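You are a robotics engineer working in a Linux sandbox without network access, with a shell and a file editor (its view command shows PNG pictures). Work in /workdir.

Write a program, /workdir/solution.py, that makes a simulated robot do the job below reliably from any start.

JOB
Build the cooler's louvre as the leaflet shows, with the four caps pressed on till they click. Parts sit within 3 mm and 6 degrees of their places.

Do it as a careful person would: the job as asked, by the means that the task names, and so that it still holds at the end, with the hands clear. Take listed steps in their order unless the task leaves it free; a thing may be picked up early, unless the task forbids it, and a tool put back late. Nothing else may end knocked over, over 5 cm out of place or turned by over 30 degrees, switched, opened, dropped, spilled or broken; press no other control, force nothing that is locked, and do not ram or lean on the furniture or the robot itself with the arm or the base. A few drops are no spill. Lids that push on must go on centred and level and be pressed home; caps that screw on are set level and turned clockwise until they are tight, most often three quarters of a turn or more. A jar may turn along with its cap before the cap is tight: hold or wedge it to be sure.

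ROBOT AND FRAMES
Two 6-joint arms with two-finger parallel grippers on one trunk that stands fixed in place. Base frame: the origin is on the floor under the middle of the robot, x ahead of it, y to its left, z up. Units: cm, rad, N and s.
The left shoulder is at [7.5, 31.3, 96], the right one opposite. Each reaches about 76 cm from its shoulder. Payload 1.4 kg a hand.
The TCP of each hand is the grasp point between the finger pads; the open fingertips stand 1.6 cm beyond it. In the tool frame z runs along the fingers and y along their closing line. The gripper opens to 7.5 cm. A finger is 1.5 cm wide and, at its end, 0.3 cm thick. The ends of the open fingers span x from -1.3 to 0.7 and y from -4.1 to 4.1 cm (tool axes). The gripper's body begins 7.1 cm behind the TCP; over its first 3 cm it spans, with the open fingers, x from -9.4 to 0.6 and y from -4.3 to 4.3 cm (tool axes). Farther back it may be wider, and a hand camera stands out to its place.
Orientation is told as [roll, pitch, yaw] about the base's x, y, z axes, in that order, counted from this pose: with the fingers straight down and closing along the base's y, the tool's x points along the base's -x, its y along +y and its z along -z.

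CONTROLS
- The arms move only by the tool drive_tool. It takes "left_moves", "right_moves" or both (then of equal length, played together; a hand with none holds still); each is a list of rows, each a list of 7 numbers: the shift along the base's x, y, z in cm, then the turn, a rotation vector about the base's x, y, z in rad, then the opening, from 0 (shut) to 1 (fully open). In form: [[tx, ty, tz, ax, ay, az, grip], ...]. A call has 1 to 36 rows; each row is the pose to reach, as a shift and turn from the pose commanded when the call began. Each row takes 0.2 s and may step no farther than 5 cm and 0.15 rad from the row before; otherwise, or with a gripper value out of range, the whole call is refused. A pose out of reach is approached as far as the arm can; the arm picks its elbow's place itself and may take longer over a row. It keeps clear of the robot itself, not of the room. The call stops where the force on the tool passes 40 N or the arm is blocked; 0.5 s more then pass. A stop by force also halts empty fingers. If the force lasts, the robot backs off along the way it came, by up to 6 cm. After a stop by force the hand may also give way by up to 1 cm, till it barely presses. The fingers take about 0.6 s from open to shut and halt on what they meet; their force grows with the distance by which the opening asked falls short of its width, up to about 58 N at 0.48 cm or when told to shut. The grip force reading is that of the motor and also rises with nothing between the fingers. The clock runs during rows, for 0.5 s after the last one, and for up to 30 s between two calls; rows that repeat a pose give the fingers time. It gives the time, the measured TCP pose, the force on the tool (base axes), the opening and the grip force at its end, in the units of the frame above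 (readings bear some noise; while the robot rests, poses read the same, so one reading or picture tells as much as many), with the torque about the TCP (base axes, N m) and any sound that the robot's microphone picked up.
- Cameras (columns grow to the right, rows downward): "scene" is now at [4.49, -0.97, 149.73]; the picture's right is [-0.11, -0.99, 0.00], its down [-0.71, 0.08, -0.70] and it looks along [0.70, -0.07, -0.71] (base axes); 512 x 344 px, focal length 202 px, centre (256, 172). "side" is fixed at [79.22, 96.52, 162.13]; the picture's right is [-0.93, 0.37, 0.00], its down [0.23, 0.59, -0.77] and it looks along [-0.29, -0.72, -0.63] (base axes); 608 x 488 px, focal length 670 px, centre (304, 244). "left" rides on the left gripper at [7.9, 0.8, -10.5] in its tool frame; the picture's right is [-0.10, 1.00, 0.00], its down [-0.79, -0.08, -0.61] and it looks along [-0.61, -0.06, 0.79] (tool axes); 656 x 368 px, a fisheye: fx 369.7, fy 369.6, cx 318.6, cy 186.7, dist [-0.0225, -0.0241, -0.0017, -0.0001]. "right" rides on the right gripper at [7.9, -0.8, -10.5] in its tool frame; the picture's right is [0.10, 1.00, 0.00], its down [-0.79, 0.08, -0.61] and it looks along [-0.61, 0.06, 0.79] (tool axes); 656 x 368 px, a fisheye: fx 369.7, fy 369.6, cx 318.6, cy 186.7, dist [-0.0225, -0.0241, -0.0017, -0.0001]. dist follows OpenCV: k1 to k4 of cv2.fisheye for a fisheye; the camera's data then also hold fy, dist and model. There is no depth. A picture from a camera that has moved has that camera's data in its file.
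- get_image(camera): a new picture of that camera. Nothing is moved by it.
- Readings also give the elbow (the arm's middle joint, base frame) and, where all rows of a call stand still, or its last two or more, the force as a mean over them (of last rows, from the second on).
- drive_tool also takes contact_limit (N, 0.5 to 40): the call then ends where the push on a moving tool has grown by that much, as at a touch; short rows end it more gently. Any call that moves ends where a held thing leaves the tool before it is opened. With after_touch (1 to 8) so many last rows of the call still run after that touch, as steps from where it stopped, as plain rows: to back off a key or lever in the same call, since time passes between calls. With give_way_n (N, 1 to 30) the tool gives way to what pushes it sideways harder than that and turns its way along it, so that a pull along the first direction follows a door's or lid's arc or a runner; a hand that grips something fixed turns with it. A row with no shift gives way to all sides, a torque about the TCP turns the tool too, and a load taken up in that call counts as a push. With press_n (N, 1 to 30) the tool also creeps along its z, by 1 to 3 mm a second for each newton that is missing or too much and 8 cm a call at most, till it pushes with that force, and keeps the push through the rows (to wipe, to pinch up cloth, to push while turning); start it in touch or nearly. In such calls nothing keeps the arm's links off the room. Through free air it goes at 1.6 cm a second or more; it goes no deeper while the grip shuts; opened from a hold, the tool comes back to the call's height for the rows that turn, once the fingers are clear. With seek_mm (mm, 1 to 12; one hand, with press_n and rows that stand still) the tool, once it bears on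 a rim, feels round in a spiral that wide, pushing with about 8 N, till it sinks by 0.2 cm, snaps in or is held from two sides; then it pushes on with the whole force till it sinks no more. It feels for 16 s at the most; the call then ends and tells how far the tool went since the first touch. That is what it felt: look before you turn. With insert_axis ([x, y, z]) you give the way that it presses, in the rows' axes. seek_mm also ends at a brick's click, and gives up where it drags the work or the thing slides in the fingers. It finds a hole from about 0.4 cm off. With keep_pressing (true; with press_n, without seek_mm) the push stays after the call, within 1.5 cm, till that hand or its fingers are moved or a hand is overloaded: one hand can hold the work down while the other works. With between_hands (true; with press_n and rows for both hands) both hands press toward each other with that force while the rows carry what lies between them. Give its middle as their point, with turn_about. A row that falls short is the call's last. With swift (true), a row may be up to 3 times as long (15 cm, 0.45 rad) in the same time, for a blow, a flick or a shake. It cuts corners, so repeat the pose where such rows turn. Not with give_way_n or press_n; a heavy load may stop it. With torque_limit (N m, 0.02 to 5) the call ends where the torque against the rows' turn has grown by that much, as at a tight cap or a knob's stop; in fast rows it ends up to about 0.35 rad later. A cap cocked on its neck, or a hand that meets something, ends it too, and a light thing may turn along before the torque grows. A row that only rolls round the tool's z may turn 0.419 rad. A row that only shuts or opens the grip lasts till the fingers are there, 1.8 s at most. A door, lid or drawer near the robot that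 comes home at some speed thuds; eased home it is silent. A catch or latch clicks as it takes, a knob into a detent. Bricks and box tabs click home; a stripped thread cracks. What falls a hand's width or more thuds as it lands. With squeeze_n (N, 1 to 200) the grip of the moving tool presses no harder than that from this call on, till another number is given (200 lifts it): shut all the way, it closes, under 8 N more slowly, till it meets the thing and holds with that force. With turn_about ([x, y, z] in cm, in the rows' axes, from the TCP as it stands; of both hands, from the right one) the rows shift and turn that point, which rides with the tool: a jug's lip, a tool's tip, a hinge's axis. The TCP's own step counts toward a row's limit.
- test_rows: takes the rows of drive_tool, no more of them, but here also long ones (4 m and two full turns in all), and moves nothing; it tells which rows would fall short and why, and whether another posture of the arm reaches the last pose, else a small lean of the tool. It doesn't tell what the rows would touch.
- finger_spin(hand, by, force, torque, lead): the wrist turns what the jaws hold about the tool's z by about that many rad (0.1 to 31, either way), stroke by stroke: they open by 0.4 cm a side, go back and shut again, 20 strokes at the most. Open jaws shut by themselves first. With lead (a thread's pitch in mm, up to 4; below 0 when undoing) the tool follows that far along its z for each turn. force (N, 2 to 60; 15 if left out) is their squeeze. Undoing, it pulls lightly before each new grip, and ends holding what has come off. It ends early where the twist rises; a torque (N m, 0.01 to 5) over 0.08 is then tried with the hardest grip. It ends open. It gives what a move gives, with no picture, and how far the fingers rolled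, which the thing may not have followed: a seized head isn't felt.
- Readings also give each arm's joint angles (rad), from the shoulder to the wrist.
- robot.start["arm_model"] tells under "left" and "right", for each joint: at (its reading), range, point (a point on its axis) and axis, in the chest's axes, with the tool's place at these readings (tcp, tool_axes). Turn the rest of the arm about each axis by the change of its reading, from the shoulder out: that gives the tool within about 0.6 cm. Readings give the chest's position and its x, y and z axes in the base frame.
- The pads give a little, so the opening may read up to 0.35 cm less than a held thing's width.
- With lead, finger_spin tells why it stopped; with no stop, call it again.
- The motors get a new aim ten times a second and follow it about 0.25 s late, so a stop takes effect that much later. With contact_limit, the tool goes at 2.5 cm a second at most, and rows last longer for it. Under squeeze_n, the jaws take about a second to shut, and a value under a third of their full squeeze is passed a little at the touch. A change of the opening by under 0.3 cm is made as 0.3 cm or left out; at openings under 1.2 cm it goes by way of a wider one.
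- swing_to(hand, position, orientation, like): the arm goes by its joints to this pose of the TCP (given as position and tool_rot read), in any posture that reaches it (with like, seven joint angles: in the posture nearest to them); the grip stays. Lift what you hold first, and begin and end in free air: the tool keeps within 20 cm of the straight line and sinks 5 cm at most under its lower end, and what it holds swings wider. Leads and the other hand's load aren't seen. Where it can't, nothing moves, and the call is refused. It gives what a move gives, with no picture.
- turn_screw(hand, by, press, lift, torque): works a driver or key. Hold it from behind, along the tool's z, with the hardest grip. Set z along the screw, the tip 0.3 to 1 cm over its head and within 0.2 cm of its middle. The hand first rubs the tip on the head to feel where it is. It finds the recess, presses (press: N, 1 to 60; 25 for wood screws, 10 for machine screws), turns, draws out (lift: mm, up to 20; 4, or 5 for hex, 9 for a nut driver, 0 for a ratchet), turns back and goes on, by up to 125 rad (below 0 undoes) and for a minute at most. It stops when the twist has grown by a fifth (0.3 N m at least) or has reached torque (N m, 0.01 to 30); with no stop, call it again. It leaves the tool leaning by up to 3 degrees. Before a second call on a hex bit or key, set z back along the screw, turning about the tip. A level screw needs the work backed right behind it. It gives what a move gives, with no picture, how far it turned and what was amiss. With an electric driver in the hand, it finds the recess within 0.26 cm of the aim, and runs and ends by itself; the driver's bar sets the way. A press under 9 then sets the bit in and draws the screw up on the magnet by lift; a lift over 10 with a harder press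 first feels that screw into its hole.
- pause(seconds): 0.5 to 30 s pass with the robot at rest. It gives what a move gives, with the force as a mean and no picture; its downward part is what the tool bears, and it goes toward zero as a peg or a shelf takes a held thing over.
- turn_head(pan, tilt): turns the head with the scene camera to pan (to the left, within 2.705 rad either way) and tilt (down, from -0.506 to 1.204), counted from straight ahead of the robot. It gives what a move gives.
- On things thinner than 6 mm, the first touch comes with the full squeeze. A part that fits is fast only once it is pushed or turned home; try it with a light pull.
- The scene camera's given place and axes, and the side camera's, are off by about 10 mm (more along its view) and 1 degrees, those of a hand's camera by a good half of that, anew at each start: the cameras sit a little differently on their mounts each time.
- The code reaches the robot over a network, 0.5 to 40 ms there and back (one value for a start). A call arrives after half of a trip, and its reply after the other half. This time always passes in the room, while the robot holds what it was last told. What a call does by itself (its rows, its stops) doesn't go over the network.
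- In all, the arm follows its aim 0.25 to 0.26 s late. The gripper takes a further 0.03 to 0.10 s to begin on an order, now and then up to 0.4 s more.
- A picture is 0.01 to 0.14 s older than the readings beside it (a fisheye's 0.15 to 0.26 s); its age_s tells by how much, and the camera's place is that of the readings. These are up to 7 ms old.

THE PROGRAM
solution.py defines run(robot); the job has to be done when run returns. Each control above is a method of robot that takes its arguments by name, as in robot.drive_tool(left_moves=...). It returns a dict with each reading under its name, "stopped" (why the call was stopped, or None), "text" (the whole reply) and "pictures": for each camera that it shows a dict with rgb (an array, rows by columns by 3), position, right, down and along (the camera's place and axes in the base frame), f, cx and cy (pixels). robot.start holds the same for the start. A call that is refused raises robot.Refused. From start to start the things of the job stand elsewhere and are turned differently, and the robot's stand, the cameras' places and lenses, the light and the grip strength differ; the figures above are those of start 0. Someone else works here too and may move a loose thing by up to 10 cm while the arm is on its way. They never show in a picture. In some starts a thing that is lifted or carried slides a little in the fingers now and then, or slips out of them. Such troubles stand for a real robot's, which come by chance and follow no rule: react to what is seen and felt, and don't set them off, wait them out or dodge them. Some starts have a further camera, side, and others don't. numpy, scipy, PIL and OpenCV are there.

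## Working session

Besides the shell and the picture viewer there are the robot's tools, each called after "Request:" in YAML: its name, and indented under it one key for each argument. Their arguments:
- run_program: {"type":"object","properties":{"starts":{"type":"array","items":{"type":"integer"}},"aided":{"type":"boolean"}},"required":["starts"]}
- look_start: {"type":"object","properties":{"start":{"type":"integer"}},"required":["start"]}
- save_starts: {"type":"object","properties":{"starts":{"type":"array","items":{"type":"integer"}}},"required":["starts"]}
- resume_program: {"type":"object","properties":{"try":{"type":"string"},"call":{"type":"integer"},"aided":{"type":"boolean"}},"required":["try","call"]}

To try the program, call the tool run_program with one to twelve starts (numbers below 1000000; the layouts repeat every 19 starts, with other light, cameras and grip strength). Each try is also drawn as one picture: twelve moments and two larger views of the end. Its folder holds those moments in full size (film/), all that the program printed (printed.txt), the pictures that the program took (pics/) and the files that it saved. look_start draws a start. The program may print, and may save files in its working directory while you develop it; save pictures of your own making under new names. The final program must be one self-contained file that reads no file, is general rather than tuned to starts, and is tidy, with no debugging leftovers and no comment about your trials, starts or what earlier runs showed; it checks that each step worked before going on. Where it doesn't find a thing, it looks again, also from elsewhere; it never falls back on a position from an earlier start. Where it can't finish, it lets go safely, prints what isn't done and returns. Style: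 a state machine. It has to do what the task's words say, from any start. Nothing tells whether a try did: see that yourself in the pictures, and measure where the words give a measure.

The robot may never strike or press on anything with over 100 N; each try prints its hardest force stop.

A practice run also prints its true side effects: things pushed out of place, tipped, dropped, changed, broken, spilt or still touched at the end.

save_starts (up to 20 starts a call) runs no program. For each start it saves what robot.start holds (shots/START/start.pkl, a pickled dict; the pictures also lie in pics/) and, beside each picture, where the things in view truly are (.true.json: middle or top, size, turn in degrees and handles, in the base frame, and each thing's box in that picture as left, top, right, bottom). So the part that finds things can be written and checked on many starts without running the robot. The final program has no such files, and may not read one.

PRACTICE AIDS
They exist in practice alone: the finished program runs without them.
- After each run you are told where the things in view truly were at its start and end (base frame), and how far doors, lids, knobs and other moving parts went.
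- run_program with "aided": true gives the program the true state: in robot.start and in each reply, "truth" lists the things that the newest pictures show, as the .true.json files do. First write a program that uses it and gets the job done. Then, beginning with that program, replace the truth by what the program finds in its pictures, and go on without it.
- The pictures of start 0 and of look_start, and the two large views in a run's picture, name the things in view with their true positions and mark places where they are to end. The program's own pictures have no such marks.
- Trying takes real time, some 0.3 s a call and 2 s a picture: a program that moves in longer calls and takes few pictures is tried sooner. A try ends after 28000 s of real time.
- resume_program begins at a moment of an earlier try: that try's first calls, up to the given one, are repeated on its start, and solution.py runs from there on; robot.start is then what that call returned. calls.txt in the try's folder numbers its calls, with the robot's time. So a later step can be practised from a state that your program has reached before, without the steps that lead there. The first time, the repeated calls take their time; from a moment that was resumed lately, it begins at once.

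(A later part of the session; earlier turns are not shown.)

```bash
cd /workdir; cat src/j_plan.py src/j_sweep.py
```

```text
# ---------------------------------------------------------------- keeping clear

def finger_points():
    depths = np.r_[np.arange(1.6, -2.6, -0.5), np.arange(-3.0, -6.1, -0.6)]
    backs, thicks = (np.interp(-depths, -FINGER[:, 0], FINGER[:, k]) for k in (1, 2))
    return np.vstack([np.vstack([grid(np.linspace(back, FRONT, int((FRONT - back) / (0.7 if z > -3 else 1.4)) + 2), [0, thick], [z]),
                                 grid([FRONT], np.arange(0.6, thick, 0.6), [z])])
                      for z, back, thick in zip(depths, backs, thicks)])


FINGER_POINTS = finger_points()
CARRIAGE_POINTS = np.vstack([grid([FRONT], span(4.2, 0.7), [-5.9, -6.6, -7.3, -8.0]), grid([-0.3], span(4.2, 0.7), [-5.9])])
BODY_BALLS = np.vstack([grid(np.linspace(-8.6, -0.2, 5), np.linspace(-3.5, 3.5, 5), [-7.9, -9.4], [1.0]),
                        grid([-9.3, 0.5], [-4.2, 4.2], [-7.2], [0.2]), grid([-4.4], [0], [-12, -15, -18], [4.0]),
                        [(2.0, 0, -12.5, 1.5), (4.8, 0.4, -12.5, 1.5), (8.4, 0.8, -12.6, 1.85), (7.9, 0.8, -10.6, 1.0)]])
PARKING = (-25, 27, 99, 0)
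FAR = 4.0                               # distances beyond this are all alike
EASY, HARD = 2.5, 4.0                   # costs of a grip


def hand_balls(hand, width, loaded=False):
    """Balls (middle and radius, in the tool's axes) that make up a hand, and its load."""
    points = [(FINGER_POINTS + EY * width / 2) * [1, s, 1] for s in SIDES] + [CARRIAGE_POINTS]
    if loaded and hand.load:
        points.append(apply(hand.load.grip, hand.load.kind.skin))
    body = BODY_BALLS * [1, 1 if hand.side == "left" else -1, 1, 1]
    return np.vstack([body, np.pad(np.vstack(points), ((0, 0), (0, 1)))])


def clearance(world, tools, balls, skip=(), sunk=0.0):
    """For each pose of the tool, the least distance from its balls to the table (as if sunk) and what stands on it."""
    points, radii = apply(tools, balls[:, :3]), balls[:, 3]
    apart = np.minimum(points[..., 2] - world.table + sunk, world.bench.off_leaflet(points, world.table))
    for thing in world.things:
        if not thing.hand and thing not in skip:
            local, hull = apply(inv(thing.T), points), thing.kind.hull
            near = np.maximum(hull[0] - local, local - hull[-1]).max(-1) - radii < FAR
            if near.any():
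                apart[near] = np.minimum(apart[near], thing.kind.distance(local[near]))
    return np.minimum((apart - radii).min(-1), FAR)


def arm_balls(hand, joints, width):
    """Middles and radii of balls along a whole arm, for each row of joints."""
    balls = hand_balls(hand, width, True)
    balls = np.vstack([balls[:len(BODY_BALLS)], balls[len(BODY_BALLS)::5]])
    bones = hand.model.bones(hand.side, joints)
    along = np.concatenate([np.linspace(bones[:, k], bones[:, k + 1], n, axis=1) for k, n in enumerate((5, 7, 3))], 1)
    return np.concatenate([along, apply(hand.pose_at(joints), balls[:, :3])], 1), np.r_[np.full(15, 4.5), balls[:, 3]]


def arms_apart(hand, joints, width, other, other_joints):
    """For each row of joints, the distance to the other arm in any of its postures."""
    points, radii = arm_balls(hand, joints, width)
    others, other_radii = arm_balls(other, np.atleast_2d(other_joints), other.width)
    gaps = cdist(points.reshape(-1, 3), others.reshape(-1, 3)) - np.tile(other_radii, len(others))
    return (gaps.min(1).reshape(len(joints), -1) - radii).min(1)


def lookout(hand, heading, radius, height, tilt):
    """A pose by its heading (positive toward the other arm), radius, height and outward tilt."""
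    rot = about(2, heading * DEG * (1 if hand.side == "right" else -1))
    T = pose(BASES[hand.side] * [1, 1, 0] + rot @ [radius, 0, height], rot @ about(1, -tilt * DEG) @ DOWN)
    return hand.pose_at(inverse(hand.side, T)[0])


def route(world, hand, T, width):
    """Joint stations by which a hand gets to T with the most room, and by how much that room falls short."""
    def raised(T, rise, back):
        inward = unit((BASES[hand.side] - T[:3, 3]) * [1, 1, 0])
        return np.clip(hand.joints_for(shifted(T, rise * EZ + back * inward))[0], LOWEST + [0, 0, 0.3, 0.1, 0.1, 0.1], HIGHEST - 0.1)

    other, balls = world.other(hand), hand_balls(hand, width, True)
    start, goal = hand.T, hand.joints_for(T)[0]
    detours = [[]] + [[raised(end, rise, back) for end in ends]
                      for rise, back in ((4, 0), (8, 1), (13, 3), (8, 10), (16, 12)) for ends in ([T], [start], [start, T])]
    aside = hand.joints_for(lookout(hand, *PARKING))[0]
    detours += [[aside], [raised(start, 8, 10), aside, raised(T, 8, 10)]]
    best = -np.inf, []
    for via in detours:
        stations = np.array([hand.joints, *via, goal])
        joints = np.vstack([np.linspace(a, b, int(np.abs(b - a) @ [22, 22, 14, 9, 9, 6]) + 2) for a, b in zip(stations, stations[1:])])
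        tools = hand.pose_at(joints)
        room = np.min([clearance(world, tools, balls), arms_apart(hand, joints, width, other, other.joints) - 3.5,
                       off_trunk(forward(hand.side, joints))], axis=0)
        wanted = [room[k] - 0.3 + 0.25 * np.linalg.norm(tools[:, :3, 3] - tools[k, :3, 3], axis=1) for k in (0, -1)]
        spare = (room - np.minimum(np.minimum(*wanted), 2.5)).min()
        if spare > best[0] + 0.05:
            best = spare, via
        if spare >= 0:
            break
    return best[1], -best[0]


# ---------------------------------------------------------------- grips

class Grip:
    """A way to hold a thing: T is the tool's pose in its axes, with the fingers' lowest point at `tip`.

    width: the width held; opening: the opening on the way there; release: how high over its seat it is let go;
    way: the tool's shift, in its own axes, for each cm that it rises from the grip, at a slant from the vertical;
    dip: how much lower it aims as the fingers shut."""

    def __init__(self, tip, yaw, lean, tilt, width, opening, cost, release=0.0, slant=0.0, dip=0.0):
        rot = about(1, -tilt * DEG) @ DOWN
        ends = np.array([(FRONT, 0, 1.6), (-0.6, 0, 1.6), (-1.3, 0, 1.3)]) @ rot.T
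        place = [-(rot @ [tilt / 85, 0, 1.6])[0], 0, -ends[:, 2].min()]
        self.T = pose(tip, about(2, yaw * DEG) @ about(0, lean * DEG)) @ pose(place, rot)
        self.width, self.opening, self.cost = width, opening, cost
        self.release, self.lean, self.dip = release, lean, dip
        self.way = self.T[:3, :3].T @ about(2, yaw * DEG) @ [0, -np.tan(slant * DEG), 1]


def turns(count):
    return np.array([level((0, 0, 0), 2 * np.pi * k / count) for k in range(count)])


def leaning_cap_grip(lean, tilt):
    """For a cap at the end of the arm's reach: one fingertip on the table beside it, the other high on its wall."""
    sin, cos = np.sin(abs(lean) * DEG), np.cos(lean * DEG)
    opening = 1.95 * cos + 1.4 * sin + 0.35
    tip = (0.12, -np.sign(lean) * (1.15 - opening / 2 * cos), 0.22 + opening / 2 * sin)
    return Grip(tip, 0, lean, tilt, 1.6, opening, 3 + (lean / 10) ** 2, dip=0.55)


class Handling:
    """How a kind of thing is held and set in.

    alike: the turns that leave it the same; above: how high over a grip the fingertips are free of it;
    entry: how high over its seat it is lined up; drop: how far it comes straight down to there;
    marks: its points that have to meet the seat, within the tolerance; slack: how far along it a grip may be off."""

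    def __init__(self, grips, alike, above, entry, drop, marks, tolerance, slack=0.0):
        self.grips, self.alike, self.above, self.entry, self.drop = grips, alike, above, entry, drop
        self.marks, self.tolerance, self.slack = np.array(marks, float), tolerance, slack


HANDLING = {
    VANE: Handling([Grip((0, -back, 1.5), 90, 0, tilt, 0.3, 2.0, abs(tilt - 25) / 25 + abs(back - 2.6) / 2)
                    for back in (2.6, 3.6, -2.6) for tilt in range(-10, 51, 5)],
                   turns(2), 2.6, 2.7, 1.5, [(0, s * 6.6, 0) for s in SIDES], 0.06, slack=0.5),
    LINK_BAR: Handling([Grip((0, 0.2, 2.8), 90, 0, tilt, 1.9, 3.6, abs(tilt - 25) / 25) for tilt in range(-10, 51, 5)],
                       turns(2), 2.4, 1.1, 2.6, [(s * 9.8, 0, 0) for s in SIDES], 0.04),
    STRIP: Handling([Grip((x, 0, 0.25), 0, 0, tilt, 1.4, 3.0, abs(tilt) / 40 + abs(x) / 4, 0.5)
                     for x in span(5.6, 1.4) for tilt in range(-30, 31, 10)] +
                    [Grip((x, np.sign(lean) * 0.32, 0.05), 0, lean, tilt, 1.72, 3.0, 1 + abs(tilt) / 40 + abs(x) / 4, 1.1, lean * 0.7)
                     for x in span(5.6, 1.4) for lean in (35, -35) for tilt in range(-30, 31, 10)],
                    turns(2), 2.0, 2.5, 1.0, [(s * POST, 0, 0) for s in SIDES], 0.04, slack=0.2),
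    CAP: Handling([Grip((0, 0, 0.45 + tilt / 250), 0, 0, tilt, 1.6, 3.2, abs(tilt - 20) / 25, 0.6)
                   for tilt in (*range(0, 50, 5), 48, 51, 54)] +
                  [leaning_cap_grip(s * lean, tilt) for s in SIDES for lean in (10, 20) for tilt in range(42, 61, 2)],
                  turns(72), 1.8, 1.5, 1.0, [(0, 0, 0)], 0.035)}


class Place:
    """Where a thing can be set down: one of the frame's seats, or a spot to leave it for a while."""

    def __init__(self, kind, T, seat=False):
        self.kind, self.T, self.seat = kind, T, seat


def stances(world, hand, kind, T, grips, skip, putting=None):
    """For each grip of a thing at T, to be taken or put there: the cost (inf where it can't be had) and its best turn."""
    alike = HANDLING[kind].alike
    costs = np.full((len(grips), len(alike)), np.inf)
    for grip, cost in zip(grips, costs):
        seating = putting is not None and putting.seat
        if kind is CAP and grip.lean and seating:
            continue
        tools = shifted(T @ alike @ grip.T, seating * grip.release * EZ)
        joints, room = hand.joints_for(tools)
        room = np.minimum(room, hand.joints_for(shifted(tools, 5 * EZ))[1] + 0.3)
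        reaching = 2 * ramp(room, 3.0, 0.4) ** 2 + 4 * ramp(room, 0.7, 0.15) + 0.3 * (joints[:, 4:] ** 2).sum(1)
        able = np.nonzero(room > 0.15)[0]
        able = able[::len(able) // 20 + 1]
        if len(able):
            balls = hand_balls(hand, grip.opening if putting is None else grip.width + 0.9)
            free = np.minimum(*(clearance(world, shifted(tools[able], rise * EZ), balls, skip) for rise in (0, 1.5)))
            cost[able] = np.where(free > 0.1, reaching[able] + 2 * ramp(free, 1.0, 0.1) ** 2, np.inf)
    return costs.min(1), alike[costs.argmin(1)]


class Move:
    """A hand takes a thing, turned by `taken` to suit the arm, with a grip, and carries it to a place."""

    def __init__(self, cost, hand, thing, grip, taken, place, sweeps=False):
        self.cost, self.hand, self.thing, self.grip, self.taken, self.place = cost, hand, thing, grip, taken, place
        self.sweeps, self.origin = sweeps, None


class Planner:
    """Finds the cheapest way to bring one of some things to a place, at once or by way of a spot."""

    def __init__(self, world, shunned):
        self.world, self.shunned, self.known = world, shunned, {}

    def stances(self, hand, what, putting=False):
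        """`what` is a thing or a place."""
        key = hand, what, putting
            grips = HANDLING[what.kind].grips
            self.known[key] = stances(self.world, hand, what.kind, what.T, grips, [what], what if putting else None)

    def costs(self, hand, kind):
        return np.array([grip.cost + 1.5 * self.shunned.count((hand, grip)) for grip in HANDLING[kind].grips])

    def direct(self, thing, place):
        grips, moves = HANDLING[thing.kind].grips, []
        for hand in self.world.hands:
            taking, taken = self.stances(hand, thing)
            if np.isfinite(taking).any():
                costs = taking + self.stances(hand, place, True)[0] + self.costs(hand, thing.kind)
                n = np.argmin(costs)
                moves.append(Move(costs[n], hand, thing, grips[n], taken[n], place))
        return cheapest(moves)

    def by_way_of(self, things, spots, place):
        """The first of two moves."""
        moves = []
        for spot in spots:
            first = cheapest([self.direct(thing, spot) for thing in things])
            second = first and self.direct(spot, place)
            if second:
                first.cost += second.cost + (0.3 if spot.seat else 2)
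                moves.append(first)
        return cheapest(moves)

    def sweeping(self, cap):
        """A move that takes a loose strip, to sweep a cap with, and puts it back."""
        grips, ways, moves = HANDLING[STRIP].grips, lanes(self.world, cap), []
        for strip in self.world.all(STRIP):
            for hand in self.world.hands * (not strip.seated):
                taking, taken = self.stances(hand, strip)
                stroke = best_stroke(self.world, hand, strip, cap, ways, np.array([grip.T for grip in grips]), taking + self.costs(hand, STRIP))
                if stroke:
                    moves.append(Move(stroke.cost, hand, strip, grips[stroke.hold], taken[stroke.hold], Place(STRIP, strip.T), True))
                    moves[-1].stroke = stroke  #D
        return cheapest(moves)


def cheapest(moves):
    return min((move for move in moves if move and np.isfinite(move.cost)), key=lambda move: move.cost, default=None)


def elbow_room(world, kind, T, skip=()):
    """How far a thing at T would stand from the table's edge and from all else."""
    points = apply(T, kind.skin)
    if kind is CAP:
        points = T[:3, 3] + 0.8 * (turns(16)[:, :3, 0] + EZ / 2)
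    return min(on_map(world.bench.inside, points).min(), on_map(world.bench.leaflet, points).min(),
               *(t.kind.distance(apply(inv(t.T), points)).min() for t in world.things if not t.hand and t not in skip))


def table_spots(world, kind, most=14):
    """Free places on the table between the arms, the roomiest first and well apart."""
    rooms = {}
    for x, y, yaw in grid(np.arange(32, 62, 1.5), span(36, 2), [0] if kind is CAP else np.arange(4) * np.pi / 4):
        T = world.resting(kind, (x, y), yaw)
        room = elbow_room(world, kind, T)
        if room > 2.0:
            rooms[Place(kind, T)] = min(room, 5.0) - abs(y) / 15 - abs(x - 44) / 15
    spots = []
    for spot in sorted(rooms, key=rooms.get, reverse=True):
        if len(spots) < most and all(np.linalg.norm(step_of(inv(spot.T) @ s.T) * [1, 1, 1, 6, 6, 6]) > 3.5 for s in spots):
            spots.append(spot)
    return spots


# ---------------------------------------------------------------- where to watch from

WATCH_TURNS = np.array([about(2, yaw * DEG) @ about(1, -tilt * DEG) @ about(2, roll * DEG) @ DOWN
                        for yaw, tilt, roll in grid(span(120, 15), np.arange(-20, 71, 10), span(90, 30))])
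WATCH_BEARING = unit(np.array([-0.42, 0.0, 1.0]))       # in the tool's axes, between the picture's edge and the fingers


def sharpness(lines, axis, ends):
    """What cameras tell of a thing's place, by their lines of sight: much across its axis, less (ends) along it."""
    across = unit(np.cross(lines, axis))
    along = np.cross(unit(lines), across)
    outer = across[..., None] * across[..., None, :] + ends * along[..., None] * along[..., None, :]
    return outer / (lines ** 2).sum(-1)[..., None, None]


def hidden(world, hand, tool, thing):
    """Whether other things hide much of a thing from a hand's camera, with the tool at that pose."""
    eye, points = apply(tool, hand.mount[:3, 3]), apply(thing.T, thing.kind.shape.core)
    return np.any([other.kind.shape.hides(apply(inv(other.T), eye), apply(inv(other.T), points), 0.1)
                   for other in world.things if other.kind.shape and other is not thing], 0).mean() > 0.3


def watching_pose(world, hand, points, work=None):
    """A pose from which a hand's camera sees the points well. If the other hand is to carry its load
    through the poses `work`: across that hand's line of sight, and clear of it."""
    middle, other = points.mean(0), world.other(hand)
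    worker = work is not None and other
    busy = worker.joints_for(work)[0] if worker else other.joints
    tools = np.vstack([poses(middle - WATCH_TURNS @ (hand.mount[:3, 3] + distance * WATCH_BEARING), WATCH_TURNS)
                       for distance in (21, 25, 30, 36, 45, 55)] + [hand.T[None]])
    joints, room = hand.joints_for(tools)
    eyes = apply(tools, hand.mount[None, :3, 3])[:, 0]
    worth = ramp(unit(eyes - middle)[:, 2], 0.15, 0.4) * np.exp(-0.1 * (joints[:, 4:] ** 2).sum(1)) * (room > 1.0)
    hiding = [(FRAME.shape, world.frame.T)]
    if worker:
        axis = (work[0] @ worker.load.grip)[:3, :3] @ worker.load.kind.axis
        told = sharpness(middle - eyes, axis, 0.4) + sharpness(middle - apply(work[0], worker.mount[:3, 3]), axis, 0.04)
        worth /= np.sqrt(np.diagonal(np.linalg.inv(told + 1e-7 * np.eye(3)), axis1=1, axis2=2) @ [1, 1, 0.3])
        hiding += [(shape, work[0] @ pose(EY * s * worker.width / 2)) for s, shape in zip(SIDES, FINGER_SHAPES)]
        hiding += [(CARRIAGE_SHAPE, work[0]), (BODY_SHAPE, work[0])]
    else:
        worth /= np.linalg.norm(middle - eyes, axis=1)
        hiding += [(t.kind.shape, t.T) for t in world.things
                   if t.kind in (STRIP, LINK_BAR) and t.kind.distance(apply(inv(t.T), middle[None]))[0] > 0.3]
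    worth[-1] *= 1.15
    best, found, balls = 0.0, None, hand_balls(hand, FULL)
    for n in np.argsort(-worth)[:900]:
        if worth[n] <= best:
            break
        seen = apply(inv(tools[n] @ hand.mount), points)
        free = hand.first_view.free(hand.first_view.picture.project(seen)) & (seen[:, 2] > 1)
        free &= (world.bench.off_leaflet(np.linspace(eyes[n], points, 20, endpoint=False), world.table) > 0).all(0)
        for shape, place in hiding:
            free &= ~shape.hides(apply(inv(place), eyes[n]), apply(inv(place), points), 0.0)
        if worth[n] * free.mean() ** 1.5 > best and clearance(world, tools[n:n + 1], balls)[0] > 3 \
                and arms_apart(hand, joints[n:n + 1], FULL, other, busy)[0] > 8 and route(world, hand, tools[n], FULL)[1] < 0.3:
            best, found = worth[n] * free.mean() ** 1.5, tools[n]
    return found


# ---------------------------------------------------------------- sweeping a cap to where it can be taken

RUN_IN, SKIM = 1.8, 0.35                # how far behind the cap a stroke begins, and how high over the table it goes


def plough(heading, slope, roll):
    """The pose of a sloping strip whose low end touches a cap at the origin to push it along x, and the width that pushes."""
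    rot = about(2, heading * DEG) @ about(1, slope * DEG) @ about(0, roll * DEG)
    edges = grid(np.arange(13, 8, -0.1), [-0.7, 0.7], [0, 1]) @ rot.T
    floor = edges[:, 2].min() - SKIM
    low = edges[edges[:, 2] < floor + 1.5]
    return pose((-0.8 - low[:, 0].max(), -low[:, 1].mean(), -floor), rot), np.ptp(low[:, 1])


PLOUGHS, PLOUGH_WIDTHS = map(np.array, zip(*(
    (T @ end, width) for angles in (*grid([90, -90], [20, 30, 45, 60, 75], range(0, 360, 90)), *grid([0], [20, 35, 50, 70], [0, 180]))
    for T, width in [plough(*angles)] for end in turns(2))))
STRIP_BALLS = grid(span(13, 0.5), [-0.7, 0.7], [0, 1], [0])


def taking_cost(world, cap, T):
    """How hard it is for the better hand to take a cap that stands at T."""
    grips = [grip for grip in HANDLING[CAP].grips if not grip.lean][3::2]
    return min((stances(world, hand, CAP, T, grips, [cap])[0] + [grip.cost for grip in grips]).min() for hand in world.hands)


def lanes(world, cap):
    """Straight free ways along which a cap gets to a better place: cost, start (with x along the way) and length."""
    found, wanted = [], min(elbow_room(world, CAP, cap.T, [cap]) - 0.15, 1.0)
    for heading in yaw_of(world.frame.T) + np.arange(24) * 15 * DEG:
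        start, ways = level(cap.T[:3, 3], heading), []
        for length in np.arange(1.5, 20, 1.5):
            T = shifted(cap.T, length * start[:3, 0])
            if elbow_room(world, CAP, T, [cap]) < wanted or ways and min(ways)[0] < 1.3 + length / 10:
                break
            ways += [(taking_cost(world, cap, T) + length / 10, length)] * int(length > 2)
        found += [(cost, start, length) for cost, length in sorted(ways)[:2] if cost - length / 10 < EASY + 1]
    return sorted(found, key=lambda lane: lane[0])


class Stroke:
    """A strip, in the pose `plough` on a lane, pushes a cap along it by `length`; `hold` numbers the grip."""

    def __init__(self, cost, cap, lane, length, plough, hold):
        self.cost, self.cap, self.lane, self.length, self.plough, self.hold = cost, cap, lane, length, plough, hold


def best_stroke(world, hand, strip, cap, lanes, holds, costs):
    """The best stroke along one of the lanes, with the tool at one of the poses `holds` in the strip's axes."""
    best, able, balls = None, np.nonzero(np.isfinite(costs))[0], hand_balls(hand, 1.7)
    for cost, lane, length in lanes * bool(len(able)):
        steps = np.linspace(-RUN_IN, length, int(length / 1.5) + 3)
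        strips = np.array([lane @ pose(step * EX) for step in steps])[:, None] @ PLOUGHS
        free = clearance(world, strips, STRIP_BALLS, [strip, cap], FAR).min(0)
        tools = strips[:, :, None] @ holds[able]
        joints, room = hand.joints_for(np.array([shifted(tools[k], rise * EZ) for k in (0, -1) for rise in (0, LIFT)]))
        total = (3 * ramp(room, 4.0, 1.0) ** 2 + 0.3 * (joints[..., 4:] ** 2).sum(-1)).max(0) + cost + costs[able]
        total += np.linalg.norm(tools[0, ..., :3, 3] - cap.T[:3, 3], axis=-1) / 12
        total += (3 / PLOUGH_WIDTHS + 3 * ramp(free, 1.5, 0.3) ** 2)[:, None]
        total[(room.min(0) < 1.0) | (free < 0.3)[:, None]] = np.inf
        for n, k in np.transpose(np.unravel_index(np.argsort(total, axis=None)[:25], total.shape)):
            if total[n, k] >= (best.cost if best else np.inf):
                break
            apart = clearance(world, tools[:, n, k], balls, [strip]).min()
            if apart > 0.8:
                best = cheapest([best, Stroke(total[n, k] + 3 * ramp(apart, 2.5, 0.8) ** 2, cap, lane, length, PLOUGHS[n], able[k])])
    return best
```

```bash
cd /workdir; cat src/k_skills.py
```

```text
# ---------------------------------------------------------------- skills

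LOOKOUTS = [(-20, 42, 102, 25), (-5, 27, 99, 0), (15, 44, 102, 27), (28, 34, 103, 12)]
MORE_LOOKOUTS = [(45, 30, 99, 0), (28, 51, 94, 24), (-5, 50, 95, 20), (-40, 34, 103, 12)]
SQUEEZE, LIFT = 30, 4.0


def travel(world, hand, T, opening=None):
    """Takes a hand to T round what is in its way; the other arm makes room if need be."""
    via, other = [], world.other(hand)
    if hand.joints_for(T)[1] < -1.5:
        raise Trouble(f"the {hand.side} hand can't reach its place")
    if world.bench:
        width = hand.width if hand.load else max(hand.width, opening or 0)
        via, short = route(world, hand, T, width)
        near = arms_apart(hand, hand.joints_for(T)[0][None], width, other, other.joints)[0] < 6
        if (near or short > 0.5) and not other.load and not other.parked:
            park(world, other)
            via, short = route(world, hand, T, width)
        if short > 0.3: note("route short", hand.side, short)  #D
    if np.linalg.norm(change(hand.T, T)[:3]) > 12:
        hand.residual = np.eye(4)
    hand.parked = False
    return hand.settle(T, via, opening)


def park(world, hand):
    if not hand.parked:
        hand.parked = True
        hand.settle(lookout(hand, *PARKING), route(world, hand, lookout(hand, *PARKING), hand.width)[0])
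        hand.residual = np.eye(4)


def look(world, hands, loose, wide=1.0):
    seen = Observation(world, [hand.view() for hand in hands], loose, wide=wide)
    note_look(seen)  #D
    return seen


def watch(world, hand, points, work=None):
    """Takes a hand to where it sees the points well; False if there is no such place."""
    place = watching_pose(world, hand, points, work)
    if place is not None and np.abs(change(hand.T, place)).max() > 1e-6:
        travel(world, hand, place, FULL)
    return place is not None


def locate(world, hands, thing):
    """Looks where exactly a thing lies; what it stands in has gone along with it. False if it is not seen."""
    before = thing.T
    for sigma in (AT_REST, ASKEW):
        seen = look(world, hands, {thing: sigma})
        if seen.shows(thing):
            break
    else:
        return False
    seen.adopt()
    if thing.kind is VANE:              # the fingers will set it upright
        thing.T = thing.T @ pose(PIN * EZ, about(1, np.arcsin(thing.T[2, 0]))) @ pose(-PIN * EZ)
    for other in world.things:
        if other is not thing and isinstance(thing.place, Thing) and thing.place in (other, other.place):
            other.T = shifted(other.T, (thing.T - before)[:3, 3] * [1, 1, 0])
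    return True


def eyes_on(world, hand, thing):
    """Takes both hands to where they see a thing well; gives those that do."""
    points = apply(thing.T, thing.kind.sight_points)
    return [h for h in (hand, world.other(hand)) if watch(world, h, points)] or [hand]


def take(world, move):
    """Grips a thing where it is seen to be, and lifts it."""
    hand, thing, grip, handling = move.hand, move.thing, move.grip, HANDLING[move.thing.kind]

    def grasp(rise):
        return thing.T @ grip.T @ pose(rise * grip.way)

    def off(rise):
        shift, angles = np.split(change(hand.T, grasp(rise)), 2)
        return np.r_[np.maximum(np.abs(shift @ thing.T[:3, :3]) - handling.slack * thing.kind.axis, 0), np.abs(angles)]

    thing.T = thing.T @ move.taken
    blind = thing.misses or thing.kind is CAP and hidden(world, hand, grasp(handling.above), thing)
    if blind and not locate(world, eyes_on(world, hand, thing), thing):
        raise Lost(thing, "is not where it was")
    travel(world, hand, grasp(handling.above + 2.5), grip.opening)
    for attempt in range(7):
        seen = not (blind and thing.kind is CAP and hidden(world, hand, hand.T, thing)) and locate(world, [hand], thing)
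        if not (seen or attempt):
            if not blind:
                raise Trouble(f"the {thing.kind.name} does not show under the hand")
            look(world, [hand], {}, 0.4).adopt()
        miss = off(handling.above) / (1 + attempt / 4)
        note("take", hand.side, thing.kind.name, change(hand.T, grasp(handling.above)))  #D
        if miss[:2].max() < 0.12 and miss[2] < 0.35 and miss[3:].max() < 0.02:
            hand.slide(grasp(-grip.dip))
            note("down", change(hand.T, grasp(0)), hand.force)  #D
            if np.linalg.norm(off(0)[:3]) < 0.45 + 0.05 * attempt:
                break
            hand.slide(grasp(handling.above + 1), 0.8)
        hand.home(grasp(handling.above), np.zeros((1, 3)), 0.08, 1.0)
    else:
        raise Trouble(f"the fingers can't get at the {thing.kind.name}")
    hand.grip(0.0, squeeze_n=SQUEEZE)
    note("shut", hand.width, hand.reply[hand.side + "_grip_force"], change(hand.T, grasp(0)))  #D
    if not grip.width - min(0.45, 0.7 * grip.width) < hand.width < grip.opening - 0.35:
        hand.grip(grip.opening)
        hand.slide(grasp(handling.above + 2), 0.8)
        raise Trouble(f"the fingers missed the {thing.kind.name}")
    move.origin = Place(thing.kind, thing.T)
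    thing.held_by(hand)
    thing.place, hand.clicked = None, False
    centre(thing, grip)
    hand.slide(shifted(hand.T, LIFT * EZ), 0.8)


def centre(thing, grip):
    """Reckons with the fingers' having brought the thing between them into line."""
    middle = thing.kind.hull.mean(0)
    if thing.kind is CAP and thing.hand.width < grip.width + 0.05:
        askew = np.cross(thing.grip[:3, 2], unit(thing.grip[:3, 2] * [1, 0, 1]))
        thing.grip = thing.grip @ pose(middle) @ pose(rot=turn(askew @ thing.grip[:3, :3])) @ pose(-middle)
    thing.grip = shifted(thing.grip, -EY * apply(thing.grip, middle)[1])


def check_hold(move):
    if move.hand.width < move.grip.width - min(0.6, 0.7 * move.grip.width):
        raise Lost(move.thing, "slipped out of the fingers")


def behold(world, hands, move):
    """Finds how a held thing sits in the fingers, and where."""
    thing = move.thing
    check_hold(move)
    for scale in (1, 4):
        seen = look(world, hands, {thing: (CAP_IN_HAND if thing.kind is CAP and scale == 1 else IN_HAND) * scale}, scale ** 0.3)
        if seen.shows(thing):
            seen.adopt()
            return
    note("NOT SHOWN")  #D
    seen.adopt([])


def misses(thing, T):
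    marks = HANDLING[thing.kind].marks
    return apply(thing.T, marks) - apply(T, marks)


def bring(world, move):
    """Carries a held thing over its place, with the other hand watching; gives its goal and the hands that see it."""
    hand, thing, place, handling = move.hand, move.thing, move.place, HANDLING[move.thing.kind]
    grip = copy.copy(move.grip)
    grip.T = inv(thing.grip)
    costs, turned = stances(world, hand, thing.kind, place.T, [grip], [], place)
    if not np.isfinite(costs[0]):
        turned = stances(world, hand, thing.kind, place.T, [move.grip], [], place)[1]
    goal, hands, watcher = place.T @ turned[0], [hand], world.other(hand)
    work = np.array([shifted(goal, rise * EZ) @ grip.T for rise in (handling.entry, 0, 4.2, 7)])
    travel(world, hand, work[2])
    if watch(world, watcher, apply(goal, thing.kind.sight_points) + handling.entry * EZ, work):
        hands.append(watcher)
    behold(world, hands, move)
    return goal, hands


def sweep(world, move, stroke):
    """Pushes a cap along its lane with the end of the held strip, and looks after each stage whether it came along."""
    hand, strip, cap, along = move.hand, move.thing, stroke.cap, stroke.lane[:3, 0]

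    def strip_at(ahead, rise=0.0):
        return pose(cap.T[:3, 3] + ahead * along + rise * EZ, stroke.lane[:3, :3]) @ stroke.plough

    def go(ahead, rise=0.0):
        return hand.follow(strip_at(ahead, rise) @ inv(strip.grip))

    def sees_cap(doubt):
        check_hold(move)
        seen = look(world, hands, {strip: IN_HAND, cap: AT_REST * [doubt, doubt, 1, 1, 1, 1]}, 1.5)
        seen.adopt([thing for thing in (strip, cap) if seen.shows(thing)])
        cap.T = world.resting(CAP, cap.T[:3, 3], 0.0)
        note("sweep cap", apply(inv(stroke.lane), cap.T[:3, 3]), seen.shows(cap), "tip", apply(inv(stroke.lane) @ strip.T @ inv(stroke.plough), np.zeros(3)), seen.shows(strip), hand.force)  #D
        return seen.shows(cap)

    lag, hands, watcher = hand.lag, [hand], world.other(hand)
    strips = np.array([strip_at(ahead, rise) for rise in (0, LIFT) for ahead in (-RUN_IN, stroke.length)])
    travel(world, hand, strips[2] @ inv(strip.grip))
    points = np.vstack([apply(stroke.lane, grid(np.linspace(0, stroke.length, 4), SIDES, [0.3, 1.5])),
                        *(apply(T, STRIP.shape.core[::3]) for T in strips[:2])])
    if watch(world, watcher, points[points[:, 2] < world.table + 7], strips @ inv(strip.grip)):
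        hands.append(watcher)
    for rise in (1.5, 0.0):
        sees_cap(1)
        go(-RUN_IN, rise)
    sees_cap(1)
    for stage in range(int(stroke.length / 2.5) + 2):
        ahead = min(stroke.length - (cap.T - stroke.lane)[:3, 3] @ along, 2.5)
        if ahead < 0.4 or not go(ahead):
            break
        cap.T = expected = shifted(cap.T, ahead * along)
        if sees_cap(2.5) and np.linalg.norm((cap.T - expected)[:3, 3]) > 1.0:
            break
    hand.follow(shifted(hand.T, 0.3 * EZ - 0.6 * along))
    hand.lag = lag
    hand.slide(shifted(hand.T, LIFT * EZ), 0.8)
    if not (sees_cap(1) or watcher not in hands or hidden(world, watcher, watcher.T, cap) or sees_cap(4)):
        raise Lost(cap, "is not where it was swept to")


def line_up(world, hands, move, T):
    """Brings a held thing to T, from above, by looking and correcting."""
    thing, handling = move.thing, HANDLING[move.thing.kind]
    tolerance = handling.tolerance if move.place.seat else 0.2
    for attempt in range(4):
        move.hand.home(T @ inv(thing.grip), apply(thing.grip, handling.marks), tolerance, handling.drop)
        behold(world, hands, move)
        miss = np.abs(misses(thing, T)).max(0)
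        note("line", thing.kind.name, step_of(inv(T) @ thing.T), thing.hand.force)  #D
        if miss[:2].max() < tolerance * (1.5 + attempt / 3) and miss[2] < 0.25:
            return


def lower(thing, T):
    """Lowers a held thing to T in short steps; False as soon as it is held up."""
    height = thing.T[2, 3] - T[2, 3]
    while height > 0:
        height = max(0.0, height - 0.95)
        thing.hand.slide(shifted(T, height * EZ) @ inv(thing.grip), 0.25)
        note("lower", height, step_of(inv(T) @ thing.T), thing.hand.force)  #D
        if misses(thing, T)[:, 2].max() > height + 0.4:
            return False
    return True


def set_in(world, hands, move, goal):
    """Lowers a held thing into its place, trying again wherever it is held up."""
    thing, handling = move.thing, HANDLING[move.thing.kind]
    release = shifted(goal, (move.grip.release if move.place.seat else -0.15) * EZ)
    for attempt in range(10):
        aside = 0.03 * max(attempt - 2, 0) * np.array([np.cos(2.4 * attempt), np.sin(2.4 * attempt), 0])
        line_up(world, hands, move, shifted(goal, handling.entry * EZ + aside))
        lowered = lower(thing, shifted(release, aside))
        behold(world, hands, move)
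        miss = np.abs(misses(thing, release)).max(0)
        note("IN" if lowered else "HELD UP", step_of(inv(goal) @ thing.T), thing.hand.force)  #D
        if miss.max() < (0.42 if move.place.seat else 1.2):
            return
    raise Trouble(f"the {thing.kind.name} does not go in")


def press_home(hand):
    """Presses down harder and harder till there is a click, then eases off the same way."""
    force = 0
    while force < 40 and not hand.clicked:
        force += 5
        hand.press(5)
        note("press", force, hand.T[:3, 3], hand.force, hand.reply.get("heard"))  #D
    hand.press(min(4 - force, 0))
    note("eased", hand.T[:3, 3], hand.force, hand.reply.get("heard"))  #D


def let_go(move):
    hand, thing = move.hand, move.thing
    thing.held_by(None)
    hand.grip(max(hand.width, move.grip.width) + 1.2)
    hand.slide(hand.T @ pose((HANDLING[thing.kind].above + 2.5) * move.grip.way), 0.8)


def put_down(world, move):
    """Lowers a held thing straight down till something bears it, and lets go."""
    thing = move.thing
    lower(thing, shifted(thing.T, (world.table - apply(thing.T, thing.kind.hull)[:, 2].min()) * EZ))
    let_go(move)


def check_place(world, hands, thing, goal):
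    """Looks whether a thing that was let go sits at its goal."""
    thing.T = goal
    seen = look(world, hands, {thing: IN_HAND * [1, 1, 2, 1, 1, 1]})
    if not seen.shows(thing):
        raise Lost(thing, "is not where it was put")
    seen.adopt()
    rests = HANDLING[thing.kind].marks + (PIN * EZ if thing.kind is VANE else 0)
    miss = np.abs(apply(thing.T, rests) - apply(goal, rests)).max(0)
    note("LEFT", thing.kind.name, step_of(inv(goal) @ thing.T))  #D
    return miss[:2].max() < 0.45 and miss[2] < 0.3
```

```bash
cd /workdir; cat src/l_job.py; cat dev/rec.py
```

```text
# ---------------------------------------------------------------- the job

WANTED = {VANE: 8, STRIP: 2, LINK_BAR: 1, CAP: 4}
PATIENCE = 15                           # failed steps after which the job is given up


def tour(world, places):
    """Pictures from these places of both hands."""
    views = []
    for hand in world.hands:
        for place in places:
            travel(world, hand, lookout(hand, *place), 0.0)
            views.append(hand.view())
        travel(world, hand, lookout(hand, *PARKING))
        hand.parked = True
    return views


def peer(world):
    """Pictures of the table just behind the frame, which its far rail hides from the other places."""
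    views = []
    for hand in world.hands:
        for middle in (-9, 0, 9):
            points = apply(world.frame.T, grid(middle + span(4, 2), [0], [-0.4])) + 10 * world.bench.away
            if watch(world, hand, points):
                views.append(hand.view())
        park(world, hand)
    return views


def rounds(world):
    """Pictures of the table, from more and more places."""
    yield tour(world, LOOKOUTS)
    if world.bench:
        yield peer(world)
    yield tour(world, MORE_LOOKOUTS)


def missing(world, kind):
    return WANTED[kind] - len(world.all(kind))


def take_stock(world, views):
    """Adds the things that the pictures show and that are still missing; True if none is missing then."""
    if not world.all(STAND):
        T = find_vanes(world, views, list(range(8)))
        if T is not None:
            stand = Thing(STAND, T)
            world.things += [stand] + [Thing(VANE, T @ pose([x, 0, VANE.foot]), stand) for x in SLOTS]
    for kind in (STRIP, LINK_BAR, CAP):
        if missing(world, kind):
            world.things += find_loose(world, views, kind, missing(world, kind))
    strips = world.all(STRIP)
    if len(strips) == 2 and not world.all(REST):
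        world.things.append(Thing(REST, world.resting(REST, (strips[0].T + strips[1].T)[:3, 3] / 2, yaw_of(strips[0].T))))
    note("found", [len(world.all(kind)) for kind in WANTED], *[f"{c.T[:2, 3]}{getattr(c, 'note', '')}" for c in world.all(CAP)])  #D
    return not any(missing(world, kind) for kind in WANTED)


def seats(world):
    """The frame's seats in the leaflet's order; of a kind, those farthest from the parts come first."""
    places = {VANE: [(x, 0, 0.75) for x in SLOTS], LINK_BAR: [(0, 0, 1.75)], STRIP: [(0, s * RAIL, RAIL_TOP) for s in SIDES],
              CAP: grid([-POST, POST], [-RAIL, RAIL], [RAIL_TOP + 1.0])}
    found = []
    for kind, points in places.items():
        source = np.mean([thing.T[:3, 3] for thing in world.all(kind)] + [BASES["right"]], axis=0)
        found += sorted((Place(kind, world.frame.T @ pose(p), True) for p in points),
                        key=lambda place: -np.linalg.norm(place.T[:3, 3] - source))
    return found


class Job:
    """The state machine: each state does its step and returns the next state."""

    def __init__(self, robot):
        self.robot, self.world = robot, World(robot)
        self.seats, self.shunned = [], []
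        self.move = self.goal = self.eyes = None
        self.troubles = self.strokes = self.searches = 0

    def run(self):
        state = self.survey
        while state:
            note("STATE", state.__name__)  #D
            try:
                state = state()
            except (Trouble, self.robot.Refused, np.linalg.LinAlgError) as trouble:
                note("TROUBLE", str(trouble))  #D
                state = self.recover(trouble) if state != self.finish else self.report

    def empty_seats(self):
        return [seat for seat in self.seats if not any(thing.place is seat for thing in self.world.things)]

    # ------------------------------------------------------------ states

    def survey(self):
        """Finds the frame, the table and the parts."""
        world, views = self.world, []
        for more in rounds(world):
            for hand in world.hands * (not world.bench):
                own = [view for view in more if view.hand is hand]
                if not views:
                    hand.calibrate([hand.first_view] + own[:2])
                for view in own:
                    view.tool = hand.pose_at(view.joints)
                find_frame(world, own)
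            views += more
            if world.frame:
                anchor(world, more if world.bench else views + views)
                world.bench = Bench(world, views)
                if take_stock(world, views):
                    break
        if not world.frame:
            print("The frame was not found.")
            return self.report
        self.seats = seats(world)
        return self.choose

    def search(self):
        """Looks again for the parts that are missing."""
        views = []
        self.searches += 1
        for more in rounds(self.world):
            anchor(self.world, more)
            views += more
            if take_stock(self.world, views):
                break
        return self.choose

    def choose(self):
        """Picks the next move: awkward caps are fetched early, then the seats are filled in order."""
        world, empty, self.move = self.world, self.empty_seats(), None
        if not empty or self.troubles > PATIENCE:
            return self.finish
        planner, seat = Planner(world, self.shunned), empty[0]
        if self.searches < len(world.lost):
            return self.search
        self.move = self.fetching(planner) if seat.kind is not CAP else None
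        if not self.move:
            filled = self.seats[:self.seats.index(seat)]
            things = [thing for thing in world.all(seat.kind) if thing.place not in filled]
            if seat.kind is CAP:
                things = [thing for thing in things if thing.place not in self.seats]
            self.move = cheapest(planner.direct(thing, seat) for thing in things)
            if things and (not self.move or self.move.cost > (EASY if seat.kind is VANE else 7)):
                spots = [s for s in empty[1:] if s.kind is VANE] if seat.kind is VANE else table_spots(world, seat.kind)
                self.move = cheapest([self.move, planner.by_way_of(things, spots, seat)])
        if self.move:
            m = self.move; note("MOVE", m.thing.kind.name, m.hand.side, m.cost, "lean", m.grip.lean, "tilt", np.degrees(np.arcsin(-m.grip.T[2, 0])), m.thing.T[:2, 3], m.place.T[:2, 3], m.place.seat)  #D
            return self.take
        if missing(world, seat.kind) and self.searches < len(world.lost) + 2:
            return self.search
        print(f"No {seat.kind.name} that a hand can bring to its seat was found.")
        return self.finish

    def tidied(self):
        """The world as it will be once a strip that is in use has been put back."""
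        world = copy.copy(self.world)
        world.things = world.things + ([Thing(STRIP, self.move.place.T)] if self.move else [])
        return world

    def awkward_caps(self, limit):
        """The loose caps whose grip would cost more than that once the other parts are in the frame,
        each with its cost as things stand, the cheapest first."""
        now, later = self.tidied(), self.tidied()
        caps = [cap for cap in now.all(CAP) if cap.place is None]
        for _ in range(2):
            later.things = [t for t in now.things if t.kind not in WANTED] + caps + [Thing(LOUVRE, now.frame.T)]
            caps = [cap for cap in caps if taking_cost(later, cap, cap.T) + 1.5 * cap.misses > limit]
        return sorted(((taking_cost(now, cap, cap.T) + 1.5 * cap.misses, cap) for cap in caps), key=lambda pair: pair[0])

    def fetching(self, planner):
        """A move that brings an awkward cap to a better place: by hand if that is safe, else with a strip.
        Where neither will do, the caps beside it are cleared away first."""
        def by_hand(cap):
            return cheapest(planner.direct(cap, spot) for spot in table_spots(world, CAP, 5))

        def clearing(cap):
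            beside = [c for c in world.all(CAP) if c.place is None and 0 < np.linalg.norm((c.T - cap.T)[:3, 3]) < 13]
            return cheapest(by_hand(c) for c in beside if taking_cost(world, c, c.T) + 1.5 * c.misses <= HARD)

        world, awkward = self.world, self.awkward_caps(EASY)
        move = by_hand(awkward[0][1]) if awkward and awkward[0][0] <= HARD else None
        for cost, cap in self.awkward_caps(HARD) if awkward and not move else []:
            move = move or (cost > HARD and self.strokes < 14 and planner.sweeping(cap)) or clearing(cap) or by_hand(cap)
        return move

    def take(self):
        take(self.world, self.move)
        return self.sweep if self.move.sweeps else self.carry

    def sweep(self):
        """With a strip in hand, sweeps a cap that no hand can take well."""
        world, move = self.world, self.move
        self.strokes += 1
        for cost, cap in self.awkward_caps(HARD):
            if cost > HARD and self.strokes < 16:
                ways = lanes(self.tidied(), cap)
                stroke = best_stroke(world, move.hand, move.thing, cap, ways, inv(move.thing.grip)[None], np.zeros(1))
                if stroke:
                    note("STROKE", cost, cap.T[:2, 3], stroke.cost, yaw_of(stroke.lane) / DEG, stroke.length, np.degrees(np.arcsin(abs(stroke.plough[2, 0]))))  #D
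                    cap.misses = 0
                    sweep(world, move, stroke)
                    return self.sweep
        return self.carry

    def carry(self):
        self.goal, self.eyes = bring(self.world, self.move)
        return self.set_in

    def set_in(self):
        set_in(self.world, self.eyes, self.move, self.goal)
        return self.press if self.move.place.seat and self.move.thing.kind is CAP else self.release

    def press(self):
        """Presses a cap on till it clicks; without a click, only a look can tell that it is home."""
        hand = self.move.hand
        for attempt in range(2):
            press_home(hand)
            if hand.clicked:
                return self.release
        note("NO CLICK")  #D
        behold(self.world, self.eyes, self.move)
        hand.clicked = misses(self.move.thing, self.goal)[0, 2] < 0.15
        if not hand.clicked:
            raise Trouble("the cap did not click home")
        return self.release

    def release(self):
        move = self.move
        let_go(move)
        if move.place.seat and move.thing.kind is CAP and not move.hand.clicked:
            raise Trouble("the cap came loose again")
        if not check_place(self.world, self.eyes, move.thing, self.goal) and move.place.seat:
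            raise Trouble(f"the {move.thing.kind.name} does not sit in its seat")
        move.thing.place = move.place
        move.thing.T = self.goal if move.place.seat else changed(self.goal, change(self.goal, move.thing.T) * [1, 1, 0, 0, 0, 1])
        return self.choose

    def recover(self, trouble):
        """The state to go on with after a step has failed."""
        print(f"A step failed: {trouble}.")
        self.troubles += 1
        move = self.move
        if isinstance(trouble, Lost):
            self.world.forget(trouble.thing)
        if not move or self.troubles > 2 * PATIENCE:
            return self.choose
        if not isinstance(trouble, Lost):
            self.shunned.append((move.hand, move.grip))
            move.thing.misses += 1
        if move.hand.load and move.place is move.origin:
            return self.set_down
        return self.back_off

    def back_off(self):
        """Draws the hand up; what it still holds goes back to where it was taken."""
        move = self.move
        move.hand.slide(shifted(move.hand.T, LIFT * EZ), 0.8)
        move.place, move.sweeps = move.origin, False
        return self.carry if move.hand.load else self.choose

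    def set_down(self):
        """Lets go of a thing that can't be put back, on whatever lies under it."""
        move, self.move = self.move, None
        put_down(self.world, move)
        self.world.forget(move.thing)
        return self.choose

    def finish(self):
        for hand in self.world.hands * bool(self.world.bench):
            park(self.world, hand)
        return self.report

    def report(self):
        left = [seat.kind.name for seat in self.empty_seats()]
        if left or not self.seats:
            print("Not done:", ", ".join(f"{left.count(name)} x {name}" for name in dict.fromkeys(left)) or "everything")
        else:
            print("The louvre is built.")


def run(robot):
    Job(robot).run()
# ======== development harness
import pickle as _pk, time as _time, traceback as _tb, os as _os
np.set_printoptions(precision=2, suppress=True, linewidth=200)
_LOG = []; _NOTES = []; _SNAPS = {}
def note(*a):
    _NOTES.append(f'[{len(_LOG)-1}] '+' '.join(f'{x:.2f}' if isinstance(x,(float,np.floating)) else str(x) for x in a))
def _lq(seen,v):
    q=[seen.seen(t,[v]) for t in seen.landmarks[1:]]; n=sum(c for a,c in q)
    return f'{sum(a*c for a,c in q)/max(n,1):.2f}/{n}'
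def note_look(seen):
    F=seen.world.frame; W=seen.world
    _SNAPS[len(_LOG)-1]=dict(hands=[dict(mount=h.mount,residual=h.residual,joints=h.joints,width=h.width,lag=h.lag) for h in W.hands],model=W.hands[0].model.x.copy(),
        things=[(t.kind.name,t._T,t.hand and t.hand.side,t.grip,t in W.things,t.seated) for t in seen.shown+[t for t in W.things if t not in seen.shown]],
        loose=[(seen.shown.index(t),seen.sigma.reshape(-1,6)[len(seen.views)+k]) for k,t in enumerate(seen.loose)],views=[v.hand.side for v in seen.views],x=seen.x)
    note('  look',*[f"{v.hand.side[0]}:F{seen.seen(F,[v])[0]:.2f}/{seen.seen(F,[v])[1]} L{_lq(seen,v)}"+''.join(f" t{seen.seen(t,[v])[0]:.2f}/{seen.seen(t,[v])[1]}" for t in seen.loose) for v in seen.views],*[f'c{seen.colour(t):.2f}' for t in seen.loose],'x',seen.x.reshape(-1,6)[:,:3].ravel())
    ims=[]
    for v in seen.views:
        im=cv2.resize((255*(v.picture.rgb[...,::-1]/255)**.7).astype(np.uint8),None,fx=2,fy=2,interpolation=cv2.INTER_CUBIC)
        for x in seen.fit.sights:
            if x.used and x.picture is v.picture:
                for u in x.pixels(x.outline(seen.fit.sights,900)[0]):
                    a,b=np.round(u*2+.5).astype(int); im[b:b+1,a:a+2]=(0,255,0) if x.key[1] is F else (0,0,255)
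        ims.append(im[::-1,::-1])
    cv2.imwrite(f'look{len(_LOG)-1:04d}.jpg',np.vstack(ims),[cv2.IMWRITE_JPEG_QUALITY,85])
def _strip(r): return {k: (v if k != 'pictures' else {c: {a: b for a, b in p.items() if a != 'rgb'} for c, p in v.items()}) for k, v in r.items()}
class _Rec:
    def __init__(s, robot):
        s._r, s.start, s.Refused = robot, robot.start, robot.Refused
        _LOG.append(('start', {}, _strip(robot.start)))
    def __getattr__(s, name):
        def f(**kw):
            try: r = getattr(s._r, name)(**kw)
            except s.Refused as e:
                _LOG.append((name, kw, {'refused': str(e)})); raise
            _LOG.append((name, kw, _strip(r)))
            for k in r:
                if 'sound' in k and r[k]: note('SOUND',r[k])
            return r
        return f
_run = run
def run(robot):
    t0=_time.process_time()
    try: _run(_Rec(robot))
    except Exception: print(_tb.format_exc()[-700:]); note(_tb.format_exc())
    finally:
        note('cpu',_time.process_time()-t0)
        _pk.dump((_KEPT,_JOBS),open('jobs.pkl','wb')); _pk.dump(_LOG, open('log.pkl', 'wb')); _pk.dump(_SNAPS, open('snaps.pkl', 'wb')); open('notes.txt','w').write('\n'.join(_NOTES)+'\n')
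# the job's state at each choice
import io as _io
_KEPT=[]; _JOBS={}
class _P(_pk.Pickler):
    def persistent_id(s,o):
        if isinstance(o,Kind): return ('kind',o.name)
        if isinstance(o,_Rec): return ('robot',)
        if isinstance(o,View): return ('view',o.hand.side)
        if isinstance(o,dict) and 'text' in o: return ('reply',)
        if isinstance(o,Bench):
            if not any(o.__dict__ is k for k in _KEPT): _KEPT.append(o.__dict__)
            return ('bench',len(_KEPT)-1)
        if isinstance(o,Grip): return next((('grip',k.name,h.grips.index(o)) for k,h in HANDLING.items() if o in h.grips),None)
        if isinstance(o,type) and o.__name__ in globals() and o.__module__==Job.__module__: return ('class',o.__name__)
def _keeping(name):
    old=getattr(Job,name)
    def f(self):
        b=_io.BytesIO(); _P(b).dump(self); _JOBS[len(_LOG)-1,name]=b.getvalue()
        try: return old(self)
        finally:
            if name=='report': _pk.dump((_KEPT,_JOBS),open('jobs.pkl','wb'))
    f.__name__=name; setattr(Job,name,f)
for _n in ('choose','sweep','carry','report'): _keeping(_n)
```

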